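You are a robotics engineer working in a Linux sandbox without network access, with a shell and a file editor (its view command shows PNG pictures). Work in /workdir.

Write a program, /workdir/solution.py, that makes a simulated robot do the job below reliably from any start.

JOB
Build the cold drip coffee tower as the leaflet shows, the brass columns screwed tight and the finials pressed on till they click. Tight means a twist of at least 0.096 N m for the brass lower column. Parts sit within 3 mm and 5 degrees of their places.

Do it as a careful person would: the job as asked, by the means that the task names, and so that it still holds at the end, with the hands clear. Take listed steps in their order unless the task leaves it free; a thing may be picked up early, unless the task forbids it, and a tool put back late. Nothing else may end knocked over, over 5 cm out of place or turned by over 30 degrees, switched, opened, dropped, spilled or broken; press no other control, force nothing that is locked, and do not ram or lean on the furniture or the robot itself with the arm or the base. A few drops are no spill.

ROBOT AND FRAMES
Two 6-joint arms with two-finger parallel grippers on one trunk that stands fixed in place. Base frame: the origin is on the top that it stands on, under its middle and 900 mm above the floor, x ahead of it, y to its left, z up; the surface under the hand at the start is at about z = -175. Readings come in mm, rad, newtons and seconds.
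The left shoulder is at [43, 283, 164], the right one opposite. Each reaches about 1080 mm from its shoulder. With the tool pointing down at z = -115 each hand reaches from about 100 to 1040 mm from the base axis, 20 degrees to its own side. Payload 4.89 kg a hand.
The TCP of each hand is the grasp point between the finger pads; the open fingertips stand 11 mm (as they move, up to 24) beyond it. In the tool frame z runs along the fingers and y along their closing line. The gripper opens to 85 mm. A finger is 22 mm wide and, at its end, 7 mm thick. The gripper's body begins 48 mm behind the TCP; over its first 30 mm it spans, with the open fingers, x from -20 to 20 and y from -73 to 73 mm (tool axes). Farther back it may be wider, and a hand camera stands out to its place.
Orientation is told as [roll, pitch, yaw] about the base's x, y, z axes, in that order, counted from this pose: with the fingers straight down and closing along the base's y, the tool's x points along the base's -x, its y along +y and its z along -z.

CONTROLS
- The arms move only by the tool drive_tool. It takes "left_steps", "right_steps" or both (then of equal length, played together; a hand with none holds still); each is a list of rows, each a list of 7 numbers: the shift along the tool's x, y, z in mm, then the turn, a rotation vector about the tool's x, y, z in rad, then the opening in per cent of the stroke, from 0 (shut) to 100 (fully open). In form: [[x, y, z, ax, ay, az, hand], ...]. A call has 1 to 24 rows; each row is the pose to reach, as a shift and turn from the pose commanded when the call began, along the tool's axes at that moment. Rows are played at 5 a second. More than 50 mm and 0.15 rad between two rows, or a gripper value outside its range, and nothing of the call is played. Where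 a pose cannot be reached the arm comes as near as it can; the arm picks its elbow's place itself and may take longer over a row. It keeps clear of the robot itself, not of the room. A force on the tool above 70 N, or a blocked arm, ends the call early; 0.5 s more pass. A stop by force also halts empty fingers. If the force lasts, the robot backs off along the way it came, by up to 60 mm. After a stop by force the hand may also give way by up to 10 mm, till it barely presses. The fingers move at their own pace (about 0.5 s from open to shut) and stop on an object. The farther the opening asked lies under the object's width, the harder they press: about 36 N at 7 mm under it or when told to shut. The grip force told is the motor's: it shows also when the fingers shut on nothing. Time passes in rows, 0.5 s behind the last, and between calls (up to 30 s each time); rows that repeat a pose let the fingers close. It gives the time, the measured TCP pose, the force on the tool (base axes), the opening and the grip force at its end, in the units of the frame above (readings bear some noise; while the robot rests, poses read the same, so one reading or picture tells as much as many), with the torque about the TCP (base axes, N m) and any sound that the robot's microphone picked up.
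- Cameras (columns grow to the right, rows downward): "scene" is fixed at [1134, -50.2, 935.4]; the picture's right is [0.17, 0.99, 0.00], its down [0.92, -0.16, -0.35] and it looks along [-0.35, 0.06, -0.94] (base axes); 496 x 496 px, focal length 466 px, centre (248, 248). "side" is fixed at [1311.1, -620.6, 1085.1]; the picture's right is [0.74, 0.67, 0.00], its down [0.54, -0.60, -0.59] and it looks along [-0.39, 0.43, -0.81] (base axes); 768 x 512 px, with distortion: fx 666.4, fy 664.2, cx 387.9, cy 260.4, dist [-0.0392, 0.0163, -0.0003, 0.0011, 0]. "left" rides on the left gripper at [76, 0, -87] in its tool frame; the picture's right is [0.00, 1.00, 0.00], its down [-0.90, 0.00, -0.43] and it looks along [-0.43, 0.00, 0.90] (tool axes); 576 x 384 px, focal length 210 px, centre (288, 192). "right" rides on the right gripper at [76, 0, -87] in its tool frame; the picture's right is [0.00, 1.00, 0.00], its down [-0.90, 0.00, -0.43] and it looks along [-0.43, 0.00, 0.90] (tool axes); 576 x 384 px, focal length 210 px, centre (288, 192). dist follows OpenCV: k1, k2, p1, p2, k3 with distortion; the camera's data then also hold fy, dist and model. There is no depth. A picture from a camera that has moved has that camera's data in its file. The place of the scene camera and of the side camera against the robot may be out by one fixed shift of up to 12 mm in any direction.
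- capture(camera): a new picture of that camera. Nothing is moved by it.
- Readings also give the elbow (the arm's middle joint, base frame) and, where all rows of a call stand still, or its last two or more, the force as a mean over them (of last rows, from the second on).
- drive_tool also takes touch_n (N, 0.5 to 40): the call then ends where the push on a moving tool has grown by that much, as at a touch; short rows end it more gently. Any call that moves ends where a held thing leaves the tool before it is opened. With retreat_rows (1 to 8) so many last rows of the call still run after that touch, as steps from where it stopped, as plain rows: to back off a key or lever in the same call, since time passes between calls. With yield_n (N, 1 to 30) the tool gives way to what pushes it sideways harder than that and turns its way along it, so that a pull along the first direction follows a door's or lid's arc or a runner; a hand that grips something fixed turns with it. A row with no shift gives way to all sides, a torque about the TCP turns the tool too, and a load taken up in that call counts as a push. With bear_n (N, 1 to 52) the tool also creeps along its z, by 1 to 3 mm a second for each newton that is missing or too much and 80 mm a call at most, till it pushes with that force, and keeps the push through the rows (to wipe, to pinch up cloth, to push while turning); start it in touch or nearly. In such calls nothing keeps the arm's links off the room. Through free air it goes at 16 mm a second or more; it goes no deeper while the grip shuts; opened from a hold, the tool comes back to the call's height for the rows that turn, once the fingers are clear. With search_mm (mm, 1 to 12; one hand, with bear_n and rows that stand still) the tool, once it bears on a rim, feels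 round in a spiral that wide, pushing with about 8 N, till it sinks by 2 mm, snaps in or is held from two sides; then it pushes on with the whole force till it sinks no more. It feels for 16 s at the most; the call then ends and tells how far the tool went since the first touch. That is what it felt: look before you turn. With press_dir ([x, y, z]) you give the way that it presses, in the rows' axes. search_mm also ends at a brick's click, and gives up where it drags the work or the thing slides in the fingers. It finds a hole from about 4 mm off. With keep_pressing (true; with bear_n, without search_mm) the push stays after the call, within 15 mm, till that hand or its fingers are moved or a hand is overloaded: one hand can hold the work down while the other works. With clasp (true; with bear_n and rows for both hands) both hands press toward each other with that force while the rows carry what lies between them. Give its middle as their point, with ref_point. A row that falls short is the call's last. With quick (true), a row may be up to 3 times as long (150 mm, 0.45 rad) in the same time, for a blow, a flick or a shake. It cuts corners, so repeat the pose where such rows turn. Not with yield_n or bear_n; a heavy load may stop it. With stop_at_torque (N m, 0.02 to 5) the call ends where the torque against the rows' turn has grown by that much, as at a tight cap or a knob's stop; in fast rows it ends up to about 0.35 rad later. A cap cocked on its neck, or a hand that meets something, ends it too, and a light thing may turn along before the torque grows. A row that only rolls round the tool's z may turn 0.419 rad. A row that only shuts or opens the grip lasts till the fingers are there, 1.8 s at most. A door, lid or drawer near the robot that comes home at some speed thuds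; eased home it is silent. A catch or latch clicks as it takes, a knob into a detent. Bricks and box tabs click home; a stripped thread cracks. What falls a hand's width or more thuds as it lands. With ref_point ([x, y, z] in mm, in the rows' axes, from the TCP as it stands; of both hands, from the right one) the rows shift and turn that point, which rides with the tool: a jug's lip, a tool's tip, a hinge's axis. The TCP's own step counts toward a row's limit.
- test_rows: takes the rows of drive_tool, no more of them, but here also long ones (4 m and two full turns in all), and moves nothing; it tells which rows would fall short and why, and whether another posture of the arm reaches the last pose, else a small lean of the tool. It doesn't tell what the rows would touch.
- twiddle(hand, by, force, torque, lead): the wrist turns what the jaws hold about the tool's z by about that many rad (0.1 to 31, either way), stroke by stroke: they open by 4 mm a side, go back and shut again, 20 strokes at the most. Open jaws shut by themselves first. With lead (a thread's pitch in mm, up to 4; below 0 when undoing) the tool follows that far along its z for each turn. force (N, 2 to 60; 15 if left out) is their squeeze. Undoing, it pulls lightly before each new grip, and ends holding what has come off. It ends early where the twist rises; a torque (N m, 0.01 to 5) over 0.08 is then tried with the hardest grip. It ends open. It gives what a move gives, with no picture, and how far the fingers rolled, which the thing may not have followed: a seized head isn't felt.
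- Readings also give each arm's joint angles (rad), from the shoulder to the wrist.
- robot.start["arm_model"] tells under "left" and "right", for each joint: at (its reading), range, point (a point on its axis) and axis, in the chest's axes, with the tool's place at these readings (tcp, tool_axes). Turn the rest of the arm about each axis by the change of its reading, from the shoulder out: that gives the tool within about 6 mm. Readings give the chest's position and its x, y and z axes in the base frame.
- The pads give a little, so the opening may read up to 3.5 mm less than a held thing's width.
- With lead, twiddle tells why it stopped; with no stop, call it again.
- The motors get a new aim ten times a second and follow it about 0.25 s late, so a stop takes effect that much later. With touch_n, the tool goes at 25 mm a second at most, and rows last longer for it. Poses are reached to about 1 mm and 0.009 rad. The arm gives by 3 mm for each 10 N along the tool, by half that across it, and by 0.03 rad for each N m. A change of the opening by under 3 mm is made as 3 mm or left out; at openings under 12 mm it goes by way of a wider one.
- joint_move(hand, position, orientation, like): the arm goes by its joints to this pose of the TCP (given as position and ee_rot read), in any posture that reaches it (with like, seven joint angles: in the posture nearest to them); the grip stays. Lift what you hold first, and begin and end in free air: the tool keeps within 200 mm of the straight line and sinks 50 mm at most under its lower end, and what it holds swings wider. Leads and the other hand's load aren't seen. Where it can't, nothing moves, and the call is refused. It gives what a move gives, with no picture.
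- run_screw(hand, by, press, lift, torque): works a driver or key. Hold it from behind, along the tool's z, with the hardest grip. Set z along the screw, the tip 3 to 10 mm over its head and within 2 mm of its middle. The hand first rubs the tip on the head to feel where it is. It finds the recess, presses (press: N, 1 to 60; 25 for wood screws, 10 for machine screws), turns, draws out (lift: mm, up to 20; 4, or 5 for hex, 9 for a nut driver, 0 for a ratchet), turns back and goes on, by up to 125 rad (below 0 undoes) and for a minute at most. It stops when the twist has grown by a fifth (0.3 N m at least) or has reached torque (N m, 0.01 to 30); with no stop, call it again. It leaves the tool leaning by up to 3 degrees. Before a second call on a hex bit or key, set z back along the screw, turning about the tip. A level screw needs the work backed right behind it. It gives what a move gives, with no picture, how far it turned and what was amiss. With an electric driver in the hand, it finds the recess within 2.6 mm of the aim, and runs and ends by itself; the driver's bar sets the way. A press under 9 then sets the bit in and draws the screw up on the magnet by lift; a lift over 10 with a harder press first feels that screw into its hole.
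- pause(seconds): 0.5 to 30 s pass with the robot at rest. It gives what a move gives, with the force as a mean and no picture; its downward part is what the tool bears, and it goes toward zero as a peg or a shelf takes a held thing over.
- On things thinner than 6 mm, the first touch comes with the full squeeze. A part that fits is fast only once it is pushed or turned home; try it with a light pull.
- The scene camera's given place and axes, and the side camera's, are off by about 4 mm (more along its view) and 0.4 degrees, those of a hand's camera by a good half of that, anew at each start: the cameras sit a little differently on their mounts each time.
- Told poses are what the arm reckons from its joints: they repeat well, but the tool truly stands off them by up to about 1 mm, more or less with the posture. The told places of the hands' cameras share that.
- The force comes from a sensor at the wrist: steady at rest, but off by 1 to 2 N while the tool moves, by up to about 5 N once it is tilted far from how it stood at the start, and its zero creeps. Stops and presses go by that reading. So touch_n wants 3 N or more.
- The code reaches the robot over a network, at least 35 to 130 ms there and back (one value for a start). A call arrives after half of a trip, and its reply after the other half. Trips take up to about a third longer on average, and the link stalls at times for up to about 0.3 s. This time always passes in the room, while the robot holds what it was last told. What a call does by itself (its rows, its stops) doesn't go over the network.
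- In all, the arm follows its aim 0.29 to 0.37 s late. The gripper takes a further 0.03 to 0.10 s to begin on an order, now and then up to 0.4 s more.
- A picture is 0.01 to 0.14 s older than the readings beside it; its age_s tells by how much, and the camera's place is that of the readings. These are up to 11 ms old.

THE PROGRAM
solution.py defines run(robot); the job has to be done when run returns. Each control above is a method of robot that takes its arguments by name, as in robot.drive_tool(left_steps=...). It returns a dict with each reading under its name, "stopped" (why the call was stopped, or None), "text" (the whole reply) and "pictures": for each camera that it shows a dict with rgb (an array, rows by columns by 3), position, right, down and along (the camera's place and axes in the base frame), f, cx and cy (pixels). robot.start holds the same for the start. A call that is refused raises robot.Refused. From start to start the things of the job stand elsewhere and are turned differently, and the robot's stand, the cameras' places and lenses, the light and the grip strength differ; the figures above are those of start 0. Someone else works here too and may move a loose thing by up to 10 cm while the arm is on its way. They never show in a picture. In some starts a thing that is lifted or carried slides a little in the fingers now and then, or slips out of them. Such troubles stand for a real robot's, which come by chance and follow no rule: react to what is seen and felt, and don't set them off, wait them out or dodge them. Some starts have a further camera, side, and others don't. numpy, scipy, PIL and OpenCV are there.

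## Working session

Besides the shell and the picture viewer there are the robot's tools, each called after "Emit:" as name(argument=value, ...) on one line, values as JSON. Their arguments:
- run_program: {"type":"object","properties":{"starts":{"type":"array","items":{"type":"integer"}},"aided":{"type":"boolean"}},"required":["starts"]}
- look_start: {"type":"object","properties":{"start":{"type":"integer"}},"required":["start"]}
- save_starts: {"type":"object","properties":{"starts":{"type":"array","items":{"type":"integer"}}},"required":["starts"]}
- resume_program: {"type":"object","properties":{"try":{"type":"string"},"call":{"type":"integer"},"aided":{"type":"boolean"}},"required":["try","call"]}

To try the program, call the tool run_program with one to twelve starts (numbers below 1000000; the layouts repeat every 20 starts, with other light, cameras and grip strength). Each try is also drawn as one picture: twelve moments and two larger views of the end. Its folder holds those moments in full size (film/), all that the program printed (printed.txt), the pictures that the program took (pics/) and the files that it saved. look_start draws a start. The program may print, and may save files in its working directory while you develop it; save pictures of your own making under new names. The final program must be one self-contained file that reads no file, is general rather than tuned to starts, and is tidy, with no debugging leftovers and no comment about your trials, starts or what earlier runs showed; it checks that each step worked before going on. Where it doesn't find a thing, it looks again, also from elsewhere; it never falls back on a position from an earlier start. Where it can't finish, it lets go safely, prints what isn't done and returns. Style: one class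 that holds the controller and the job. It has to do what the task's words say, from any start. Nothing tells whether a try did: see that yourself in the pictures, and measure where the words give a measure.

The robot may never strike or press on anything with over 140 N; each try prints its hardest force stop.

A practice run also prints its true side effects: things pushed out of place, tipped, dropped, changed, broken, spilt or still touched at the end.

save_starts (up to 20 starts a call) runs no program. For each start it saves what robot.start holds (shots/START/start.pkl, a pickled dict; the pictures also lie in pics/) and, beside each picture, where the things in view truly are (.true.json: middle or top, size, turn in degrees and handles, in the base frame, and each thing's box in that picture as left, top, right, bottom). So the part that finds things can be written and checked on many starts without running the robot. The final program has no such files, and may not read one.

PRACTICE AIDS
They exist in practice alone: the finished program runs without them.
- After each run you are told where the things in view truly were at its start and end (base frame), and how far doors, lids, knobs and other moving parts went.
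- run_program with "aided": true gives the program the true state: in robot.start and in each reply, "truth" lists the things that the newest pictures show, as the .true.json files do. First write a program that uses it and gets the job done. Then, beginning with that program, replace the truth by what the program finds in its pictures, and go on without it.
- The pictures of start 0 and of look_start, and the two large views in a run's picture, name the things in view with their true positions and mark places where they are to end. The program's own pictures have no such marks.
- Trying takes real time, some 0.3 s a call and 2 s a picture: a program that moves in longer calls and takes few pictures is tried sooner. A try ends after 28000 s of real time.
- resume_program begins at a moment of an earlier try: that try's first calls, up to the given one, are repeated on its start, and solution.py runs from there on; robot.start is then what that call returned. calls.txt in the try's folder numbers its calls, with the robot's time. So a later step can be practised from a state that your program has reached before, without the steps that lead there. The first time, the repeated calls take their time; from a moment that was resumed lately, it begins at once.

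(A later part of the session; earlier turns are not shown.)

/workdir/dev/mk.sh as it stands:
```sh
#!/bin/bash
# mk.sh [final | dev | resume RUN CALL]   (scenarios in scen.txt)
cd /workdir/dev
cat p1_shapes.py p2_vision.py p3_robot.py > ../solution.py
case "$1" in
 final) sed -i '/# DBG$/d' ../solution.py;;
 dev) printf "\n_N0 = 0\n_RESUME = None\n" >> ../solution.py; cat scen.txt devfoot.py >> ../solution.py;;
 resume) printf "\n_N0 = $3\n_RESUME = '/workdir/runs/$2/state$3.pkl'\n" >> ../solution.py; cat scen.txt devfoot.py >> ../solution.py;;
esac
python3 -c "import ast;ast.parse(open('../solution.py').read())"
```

View /workdir/runs/055_start252/film.png

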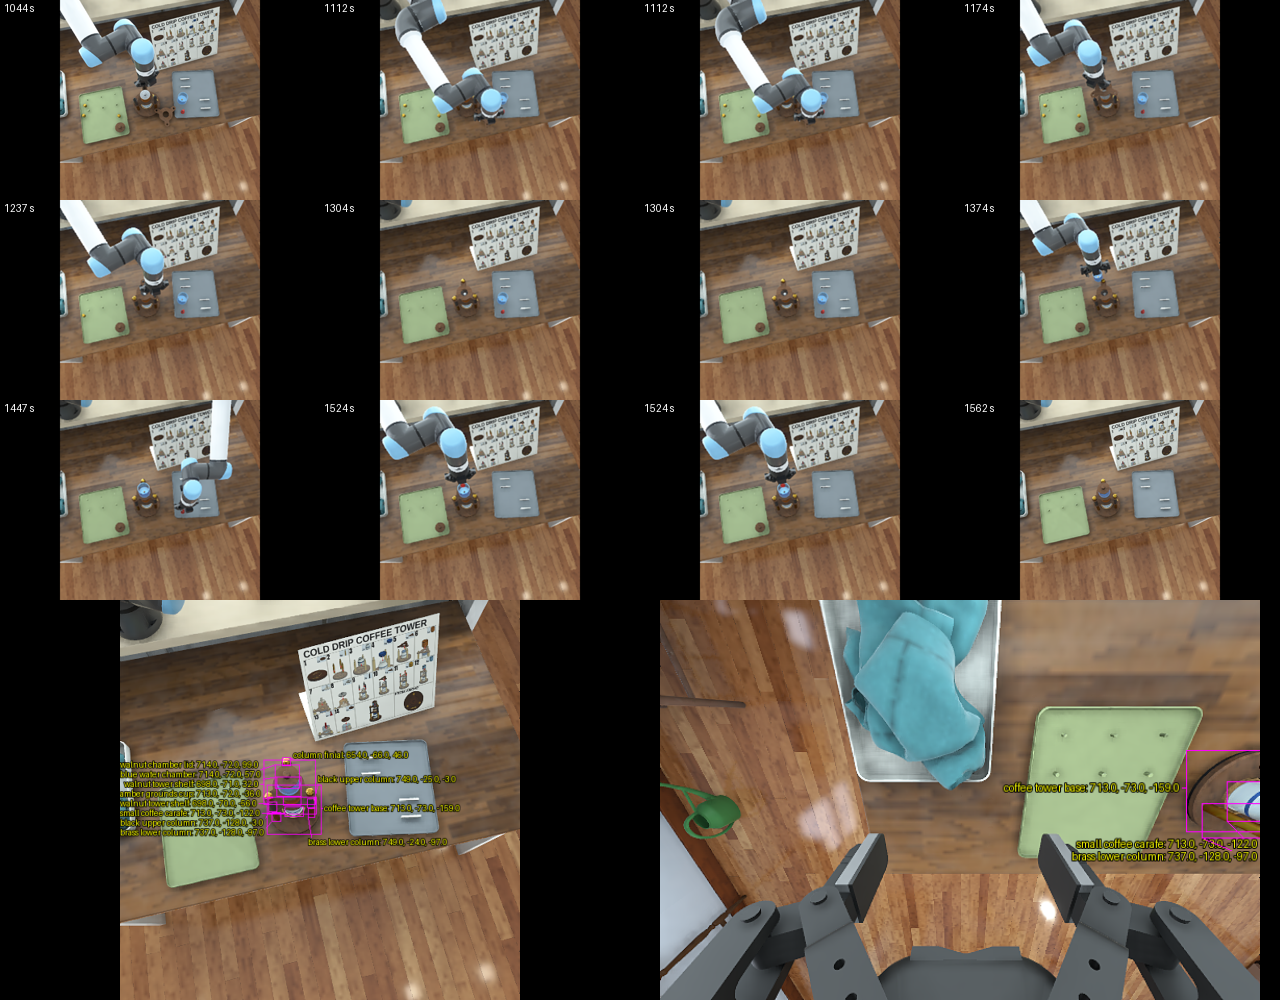

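```bash
cd /workdir && grep -v "pic #" runs/055_start252/debug.txt | cut -c1-160 | sed -n 1,32p; grep -c snap runs/055_start252/debug.txt; dev/mk.sh final && grep -n -E "DBG|print\(|open\(|pickle" solution.py; python3 -m pyflakes solution.py 2>&1 | head; awk 'length>115' solution.py | wc -l; wc -l solution.py; cat dev/p2_vision.py | grep -v "# DBG"
```

```text
!! layout -1 {}
 -- attempt 1 call 351
  examined shelf [731.  -61.3 -42.3] tilt 93.4 az 2 bottom -104.0 trust 0.0 5 views
  stock valve [ 809.4  128.7 -171. ] 0.82
  hunches [([806.0, 26.0, -162.0], 10, 0.86, 33), ([805.0, 25.0, -159.0], 11, 0.83, 35), ([805.0, 25.0, -160.0], 10, 0.84, 33), ([799.0, 21.0, -148.0], 13, 0.76
  examined shelf [ 804.7   24.5 -158.5] tilt 10.7 az 16 bottom -175.3 trust 0.83 5 views
  tower [-0.2  0.   0. ] 0.003 0.66
take shelf [ 803.4   24.2 -162.4] 0.85 yaw -1.65 lean 11 room 10.0 cost 3.3 None
  width 24.0 None
  held [ 0.1 27.7 22.6] was [ 0.8 28.  22.6] tilt [-0.3 -0.1  0.2] 0.85 
!! draw out [24.9 -2.2  0. ] 26.8
carry shelf yaw -0.63 room 12.0
  held [ 0.2 27.6 22.5] was [ 0.1 27.7 22.6] tilt [-0.   0.1  0.1] 0.86 
  tower [-0.3 -0.1  0. ] -0.004 0.71
  part black column [ 734.1 -129.8  -52. ] [-2. -2.] -0.002 0.0
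  part black column [747.9 -24.4 -52. ] [ 0. -0.] -0.003 0.94
  part black column [652.3 -65.8 -52. ] [-0.8  0.1] -0.011 0.0
  touch None [ 0.3 -0.8  0.6] [0.2, -0.1, 0.2]
  tower [-0.1 -0.   0. ] 0.004 0.74
  part shelf [712.3 -72.8  28. ] [-0. -0.] 0.939 0.82
--- step 14 finial call 393 t 1185.3 real 220 cpu 103
 -- attempt 1 call 393
take finial [ 749.  -249.8 -171. ] 0.82 yaw -0.9 lean 0 room 10.0 cost 1.8 None
  width 18.9 None
  held [ 0.3 -0.  29.5] was [-0.   0.  29.5] tilt [-0.  -0.1  0. ] 0.85 
carry finial yaw 0.0 room 12.0
  held [ 0.3 -0.1 29.4] was [ 0.3 -0.  29.5] tilt [-0.  -0.9  0. ] 0.88 
  tower [ 0.1 -0.   0. ] -0.0 0.72
  part black column [ 736.6 -127.1  -52. ] [0.2 0.6] 0.002 0.8
  touch stopped in row 10 (right hand): the forc [ 0.3 -0.3  1.2] [0.4, -0.2, 0.1]
  top [0.8 0.3 0.5]
     press [0. 0. 0.] [0. 0. 0.] [0.6, 0.0, 0.7] 
6
1778:        print(f"Stopped: {trouble}. Not fitted:", ", ".join(step.kind for step in self.to_do()))
1796:            print(f"All parts are fitted, but {self.unclicked} of the finials did not click."
python3.13: No module named pyflakes
0
1805 solution.py

# ---------------------------------------------------------------- pictures

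WOOD = np.array([0.52, 0.40, 0.30])
TABLE_TOP = grid(np.arange(250, 880, 15), span(600, 15), [TABLE_Z])


def make_view(picture, mount=np.zeros(6)):
    """Prepares a picture for fitting; mount is the shift and turn of the camera in its own axes."""
    rgb = picture["rgb"].astype(np.float32) / 255
    left, _, right = np.linalg.svd(np.array([picture[k] for k in ("right", "down", "along")]))
    lab = cv2.cvtColor(rgb, cv2.COLOR_RGB2Lab)
    soft = cv2.GaussianBlur(lab, (0, 0), 0.7)
    du, dv = (cv2.Sobel(soft, cv2.CV_32F, i, 1 - i, scale=1 / 8) for i in (1, 0))
    uu, vv, uv = (du * du).sum(axis=2), (dv * dv).sum(axis=2), (du * dv).sum(axis=2)
    free = np.zeros(rgb.shape[:2], np.uint8)
    free[3:-3, 3:-3] = 1
    view = remounted(Record(told_eye=np.array(picture["position"], float), told_axes=left @ right,
                            f=picture["f"], centre=np.array([picture["cx"], picture["cy"]]) - 0.5,
                            grain=np.dstack([uu - vv, 2 * uv]) / (uu + vv + 3.0)[..., None],
                            lab=lab, free=free), mount)
    gain = colour_gain(view, rgb)
    balanced = np.minimum(np.minimum(rgb * gain, gain.min()) / np.sqrt(gain[1]), 1)
    view.hsv = cv2.cvtColor(cv2.GaussianBlur(balanced, (0, 0), 0.6), cv2.COLOR_RGB2HSV)
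    view.hsv[..., 0] -= 360 * (view.hsv[..., 0] > 330)
    view.overexposed = gain[1] < 0.64
    return view


def colour_gain(view, rgb):
    """The factors that take the picture's colour cast out, as told by the table's wood."""
    uv = project(view, TABLE_TOP)
    r, g, b = colours = pixels(rgb, uv[pixels(view.free, uv) > 0]).T
    wood = colours[:, (r > 0.2) & (g < 0.9 * r) & (b < 0.75 * r) & (b < g)]
    return np.float32(WOOD / (np.median(wood, axis=1) if wood.shape[1] >= 30 else WOOD))


def remounted(view, mount):
    return Record(**{**vars(view), "eye": view.told_eye + mount[:3] @ view.told_axes,
                     "axes": turn(mount[3:]) @ view.told_axes})


def project(view, points):
    seen = (points - view.eye) @ view.axes.T
    return view.centre + view.f * seen[..., :2] / np.maximum(seen[..., 2:], 5.0)


def on_level(view, uv, z):
    """Where the rays of pixels meet the level z."""
    rays = np.column_stack([(uv - view.centre) / view.f, np.ones(len(uv))]) @ view.axes
    return view.eye + rays * (z - view.eye[2]) / rays[:, 2:]


def normals(view, points, tangents):
    return unit(project(view, points + 0.1 * tangents) - project(view, points))[..., ::-1] * [1, -1]


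def cover(view, points):
    """Takes what lies behind the convex hull of the points out of the view."""
    hull = cv2.convexHull(np.int32(np.clip(project(view, points), -4000, 4000)))
    cv2.fillConvexPoly(view.free, hull, 0)
    cv2.polylines(view.free, [hull], True, 0, 3)


def cover_thing(view, item):
    for piece in item.shape.pieces:
        cover(view, item.p + piece.skin @ item.R.T)


def cover_edges(view, item, others=()):
    points, tangents = outline(item, view.eye, others)
    ends = project(view, points[:, None] + tangents[:, None] * [[-1.5], [1.5]])
    cv2.polylines(view.free, list(np.int32(np.clip(np.rint(ends), -9, 4000))), False, 0, 2)


def rub_out(view, item):
    """Takes a known thing out of the view, but for a flat top on which something may lie."""
    if item.shape.period:
        cover_edges(view, item)
    else:
        cover_thing(view, item)


def in_sight(view, item, others=()):
    """The share of the thing's outline that lies open in the view."""
    points = outline(item, view.eye, others)[0]
    return pixels(view.free, project(view, points)).sum() / max(len(outline(item, view.eye)[0]), 1)


def coloured(view, bounds):
    low, high = np.array(bounds, np.float32).T
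    return ((view.hsv >= low) & (view.hsv <= high)).all(axis=2)


def edge_scores(view, points, tangents, shifts):
    """For each shift of an outline, how well the picture's edges run along it (up to 1)."""
    n = normals(view, points + shifts.mean(axis=0), tangents)
    wanted = np.column_stack([n[:, 0] ** 2 - n[:, 1] ** 2, 2 * n[:, 0] * n[:, 1]])
    uv = project(view, points + shifts[:, None])
    free = pixels(view.free, uv)
    agreement = (pixels(view.grain, uv) * wanted).sum(axis=2)
    return (agreement * free).sum(axis=1) / np.maximum(free.sum(axis=1), 0.5 * len(points) + 1)


def nearest_edges(view, uv, n, reach):
    """Where an edge crosses the normal of each outline pixel, and which of them have one."""
    if not len(uv):
        return uv, np.zeros(0, bool)
    steps = np.arange(-reach - 0.75, reach + 0.76, 0.25)
    profile = 0
    for aside in (-1, 0, 1):
        at = uv[:, None] + steps[:, None] * n[:, None] + aside * (n[:, None, ::-1] * [1, -1])
        profile = profile + cv2.remap(view.lab, at.astype(np.float32), None, cv2.INTER_CUBIC) / 3
    slope, steps = np.linalg.norm(profile[:, 4:] - profile[:, :-4], axis=2), steps[3:-3]
    before, here, after = slope[:, :-2], slope[:, 1:-1], slope[:, 2:]
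    merit = here * (here >= before) * (here > after) * np.exp(-0.5 * (steps / reach) ** 2)
    best = np.arange(len(uv)), merit.argmax(axis=1)
    bend = np.minimum(before[best] - 2 * here[best] + after[best], -1e-6)
    offset = steps[best[1]] + np.clip(0.125 * (before[best] - after[best]) / bend, -0.25, 0.25)
    return uv + offset[:, None] * n, merit[best] > 2.0


def solve(scene, spread, others=(), reaches=(3, 2, 1.5, 1.5)):
    """Fits outlines to edges. scene(x) lists (view, thing) pairs for the unknowns x, which are
    expected within spread of zero. Returns x and the share of the outline that met an edge."""
    spread = np.asarray(spread, float)
    x, share = np.zeros(len(spread)), 0.0
    for reach in reaches:
        matches, total = [], 0
        for view, item in scene(x):
            points, tangents = outline(item, view.eye, others)
            seen = pixels(view.free, project(view, points)) > 0
            points, n = points[seen], normals(view, points[seen], tangents[seen])
            edges, found = nearest_edges(view, project(view, points), n, reach)
            matches.append(((points[found] - item.p) @ item.R, edges[found], n[found]))
            total += len(points)
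        if total < 12:
            return x, 0.0

        def misses(x):
            return np.concatenate([((project(view, local @ item.R.T + item.p) - edges) * n).sum(axis=1)
                                   for (view, item), (local, edges, n) in zip(scene(x), matches)])

        miss = misses(x)
        slopes = np.column_stack([misses(x + step) - miss for step in np.diag(spread / 100)]) * 100
        change = np.zeros(len(x))
        for _ in range(6):
            weight = 2.0 / (1 + ((miss + slopes @ change) / (0.25 * reach)) ** 2)
            change = -np.linalg.solve((slopes.T * weight) @ slopes + np.eye(len(x)),
                                      (slopes.T * weight) @ miss + x / spread)
        x = x + change * spread
        share = (np.abs(miss + slopes @ change) < 0.7).sum() / total
    return x, share


def settle(views, item, freedoms, others=()):
    """Fits a thing's pose. freedoms: rows of (shift, rotation vector), each as long as expected."""
    freedoms = np.array(freedoms, float)

    def posed(x):
        return moved(item, x @ freedoms[:, :3], turn(x @ freedoms[:, 3:]), middle_of(item))

    x, share = solve(lambda x: [(view, posed(x)) for view in views], np.ones(len(freedoms)), others)
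    return posed(x), share


def apart(view, item, other):
    """By how many pixels the outlines of two poses of a thing lie apart in the view."""
    points, tangents = outline(item, view.eye)
    steps = project(view, (points - item.p) @ item.R @ other.R.T + other.p) - project(view, points)
    across = np.abs((steps * normals(view, points, tangents)).sum(axis=1))
    return np.percentile(across * pixels(view.free, project(view, points)), 90)


STILL = np.zeros((1, 3))
ON_LEVEL = np.diag([3, 3, 0, 0, 0, 0.05])[[0, 1, 5]]
ANY_WAY = np.diag([3, 3, 3, 0.1, 0.1, 0.1])


def level_shifts(reach, step):
    return grid(span(reach, step), span(reach, step), [0.0])


def best_shift(views, item, shifts, turns=STILL, others=()):
    """The thing at that shift and turn where its outline meets most edges, and its score."""
    best, best_score = item, -1.0
    for rotvec in turns:
        turned = moved(item, 0, turn(rotvec), middle_of(item))
        scores = np.mean([edge_scores(view, *outline(turned, view.eye, others), shifts)
                          for view in views], axis=0)
        if scores.max() > best_score:
            best, best_score = moved(turned, shifts[scores.argmax()]), scores.max()
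    return best, best_score


def near(view, item, reach, others=()):
    """Roughly where the view shows a thing that is within reach of its last place."""
    turns = stack(*span(0.07, 0.035)) if item.shape.period else STILL
    return best_shift([view], item, level_shifts(reach, 1.0), turns, others)[0]


def follow(view, item, reach, others=()):
    """Fits a thing near its last place. Returns it and the share of its outline that was met."""
    return settle([view], near(view, item, reach, others), ON_LEVEL, others)


def sight(view, item):
    """Fits a standing thing as one view shows it, however far off the camera's told place is."""
    ray = unit(item.p - view.eye)
    fits = [settle([view], near(view, moved(item, depth * ray), 10), [*ON_LEVEL, (*4 * ray, 0, 0, 0)])
            for depth in (-9, -3, 3, 9)]
    return max(fits, key=lambda fit: fit[1])[0]


def colour_share(view, item, shifts, mask):
    uv = project(view, item.shape.core @ item.R.T + item.p + shifts[:, None])
    free = pixels(view.free, uv)
    return (pixels(mask, uv) * free).sum(axis=1) / np.maximum(free.sum(axis=1), 0.6 * uv.shape[1])


def likeness(view, item):
    """How far the view shows the thing's colour in its place (0 to 1)."""
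    if item.shape.clear:
        return 1.0
    return min(colour_share(view, item, STILL, coloured(view, item.shape.colour))[0] / 0.7, 1.0)


def rated(views, item, others=(), freedoms=ON_LEVEL):
    """The thing fitted where it is, with the trust that the pictures give it (0 to 1)."""
    item, share = settle(views, item, freedoms, others)
    score = best_shift(views, item, STILL, others=others)[1]
    colours = [likeness(view, item) for view in views]
    item.trust = min(max(colours), 2.5 * np.median(colours)) * np.sqrt(share * max(score, 0.0))
    return item


def support(view, item, others):
    """How much edge in the view the thing's pose explains beyond what chance would."""
    points, tangents = outline(item, view.eye, others)
    seen = pixels(view.free, project(view, points)) > 0
    length = np.linalg.norm(project(view, points + tangents) - project(view, points), axis=1)[seen].sum()
    return (edge_scores(view, points[seen], tangents[seen], STILL)[0] - 0.3) * length


def attitudes(kind, angle, z):
    """A thing resting at this tilt on the level z, turned to all sides."""
    form = SHAPES[kind]
    turns = int(np.clip(0.55 * form.height, 20, 64)) if np.sin(angle) > 0.01 else 1
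    on_two_arms = spin(THIRD / 2 if form.period else 0.0)
    return [resting(kind, leaning(2 * np.pi * k / turns, angle) @ on_two_arms, z * UP) for k in range(turns)]


def edge_on(view, item):
    """Whether a flat thing would show as little more than a line."""
    return bool(item.shape.period) and abs(unit(item.p - view.eye) @ item.R[:, 2]) < 0.35


def detect(view, poses, centre, reach, most):
    """The likeliest places, best first, within reach of the centre, of a thing in one of the poses."""
    form = poses[0].shape
    mask = coloured(view, form.colour) | form.clear
    tile, hits = grid(np.arange(-24, 24, 2.0), np.arange(-24, 24, 2.0), [0.0]), [np.zeros((1, 5))]
    for k, pose in enumerate(poses):
        for middle in at_height(centre, 0) + level_shifts(reach, 48.0):
            item = moved(pose, middle)
            colour = colour_share(view, item, tile, mask)
            shifts, colour = tile[colour > 0.55], colour[colour > 0.55]
            if len(shifts) and not edge_on(view, item):
                points, tangents = outline(item, view.eye)
                if form.period:
                    round_part = np.linalg.norm((points - item.p) @ item.R[:, :2], axis=1) < 41.5
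                    points, tangents = points[round_part], tangents[round_part]
                scores = edge_scores(view, points, tangents, shifts) * np.minimum(1, colour / 0.8)
                hits.append(np.column_stack([scores, np.full(len(scores), k), middle + shifts])[scores > 0.2])
    hits, found = np.vstack(hits), []
    while len(found) < most and hits[:, 0].any():
        _, k, *place = hits[hits[:, 0].argmax()]
        hits[np.linalg.norm(hits[:, 2:] - place, axis=1) < form.radius + 4, 0] = 0
        item = moved(poses[int(k)], place)
        turns = np.outer(np.arange(0, form.period or 0.04, 0.04), item.R[:, 2])
        found.append(rated([view], best_shift([view], item, level_shifts(2, 1.0), turns)[0]))
    return sorted(found, key=lambda item: -item.trust)


def standing(view, kind, table_z, most):
    """The likeliest places in the view of things of a kind that wait on the table."""
    poses = attitudes(kind, 0.0, table_z + SHAPES[kind].rest)
    return detect(view, poses, view.place, 240, most)


def refine(views, item, others):
    """Fits a thing that is only roughly known, in place and attitude, to several views."""
    for axis in np.vstack([np.eye(3), np.eye(3) / 2]):
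        item = best_shift(views, item, grid(*[span(3, 1.5)] * 3), np.outer(span(0.24, 0.08), axis), others)[0]
    return rated(views, item, others, ANY_WAY)


def dark_spots(view):
    """How much each pixel looks like the middle of a small dark hole in walnut."""
    light = cv2.GaussianBlur(np.log(view.lab[..., 0] + 5), (0, 0), 2.5)
    uu, vv, uv = (cv2.Sobel(light, cv2.CV_32F, *order) for order in ((2, 0), (0, 2), (1, 1)))
    walnut = cv2.GaussianBlur(np.float32(coloured(view, WALNUT)), (0, 0), 6) > 0.6
    return np.clip(uu + vv - np.hypot(uu - vv, 2 * uv), 0, 0.1) * walnut * view.free


def shelves_by_holes(views, centre):
    """Poses of a shelf around the centre, whatever it rests on, that put two of its arms' holes
    on dark spots."""
    cells = centre + grid(span(120, 2.5), span(120, 2.5), span(150, 2.5))
    darkness, spots = sum(pixels(dark_spots(view), project(view, cells)) for view in views), []
    for _ in range(10):
        spots.append(cells[darkness.argmax()])
        darkness[np.linalg.norm(cells - spots[-1], axis=1) < 15] = 0
    for a, b in combinations(spots, 2):
        if abs(np.linalg.norm(b - a) - np.sqrt(3) * COLUMN_CIRCLE) < 6:
            side, poses = unit(b - a), []
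            for way, angle in grid([1, -1], span(1.5, 0.1)):
                arm = turn(angle * side) @ unit(np.cross(way * side, UP))
                R = np.column_stack([arm, way * side, np.cross(arm, way * side)])
                poses.append(thing("shelf", (a + b) / 2 + R @ [COLUMN_CIRCLE / 2, 0, -6], R))
            yield max(poses, key=lambda pose: best_shift(views, pose, grid(*[span(4, 2)] * 3))[1])


def recognise(views, hunch, others, table_z):
    """Works out from several views how a thing lies that is suspected in about this place."""
    def merit(item):
        shown = sum(support(view, item, others) * (0.5 + 0.5 * likeness(view, item)) for view in views)
        return shown * (1 - 0.02 * tilt(item.R)) - 20 * max(table_z - 2.5 - bottom_of(item), 0)

    form, guesses = hunch.shape, [hunch]
    if hunch.kind == "shelf":
        guesses += shelves_by_holes(views, middle_of(hunch))
    slants = [a for a in np.arange(0.35, 1.5 if form.period else 3.0, 0.35)
              if np.abs(np.subtract(form.tilts, a)).min() > 0.17]
    for angle in form.tilts + slants:
        poses = attitudes(hunch.kind, angle, bottom_of(hunch))
        for view in views[:2 if angle in slants else 4]:
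            guesses += detect(view, poses, middle_of(hunch), 0, 1)
    around = grid(span(16, 2), span(16, 2), span(24, 2))
    guesses = sorted((best_shift(views, guess, around, others=others)[0] for guess in guesses), key=merit)
    distinct = [guess for k, guess in enumerate(guesses)
                if all(angle_between(guess.R, better.R) > 0.1 for better in guesses[k + 1:])]
    item = max((refine(views, guess, others) for guess in distinct[-8:]), key=merit)
    off = min(np.subtract(form.tilts, tilt(item.R)), key=abs)
    level = moved(item, 0, turn(off * unit(np.cross(UP, item.R[:, 2]))), middle_of(item))
    level = rated(views, level, others, ANY_WAY[[0, 1, 2, 5]])
    return level if level.trust > item.trust - 0.04 and abs(off) < 0.15 else item


def fit_mount(views, base):
    """From several views of the base: how the camera sits, where the base stands, and the share
    of its outline that is then met."""
    spread = np.array([2.5, 2.5, 4] + [0.004] * 3 + [8, 8, 1.0, 0.05])
    marks = ring(COLUMN_CIRCLE, 20, 6)

    def scene(x):
        item = moved(base, x[6:9], spin(x[9]))
        return [(remounted(view, x[:6]), item) for view in views]

    def marked(pairs):
        return np.ravel([project(view, marks @ item.R.T + item.p) for view, item in pairs])

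    sighted = marked([(view, sight(view, base)) for view in views])
    rough = spread * least_squares(lambda x: np.append(2 * (marked(scene(x * spread)) - sighted), x),
                                   np.zeros(len(spread)), loss="soft_l1").x
    x, share = solve(lambda x: scene(rough + x), spread)
    return (rough + x)[:6], scene(rough + x)[0][1], share


def find_tray(view, bounds, table_z):
    """The tray of this colour, or None."""
    mask = np.uint8(coloured(view, bounds)) * view.free
    blobs, _ = cv2.findContours(mask, cv2.RETR_EXTERNAL, cv2.CHAIN_APPROX_NONE)
    if not blobs:
        return None
    border = on_level(view, max(blobs, key=cv2.contourArea)[:, 0], table_z + TRAY_SIZE[2])
    tray = thing("tray", [*cv2.minAreaRect(np.float32(border[:, :2]))[0], table_z])
    tray = best_shift([view], tray, level_shifts(33, 3), stack(*span(0.4, 0.02)))[0]
    tray, score = best_shift([view], tray, level_shifts(3, 0.5), stack(*span(0.02, 0.004)))
    return tray if score > 0.5 else None


def find_leaflet(views):
    """The leaflet, which leans on its stand behind the left tray."""
    places = grid(np.arange(380, 610, 4), np.arange(0, 400, 4), [0])
    return best_shift(views, thing("leaflet", TABLE_Z * UP), places, stack(*span(0.44, 0.02)))[0]
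```

```bash
cd /workdir && cp solution.py /tmp/final_d.py && cp solution.py dev/final_d.txt && for i in 1 2 3; do cp dev/p${i}_*.py dev/p${i}_v056.txt; done; grep -c "_Proxy\|DBG" solution.py; md5sum solution.py
```

```text
0
0ef903cd7e0c98a1d53d67a4d03e56dc  solution.py
```

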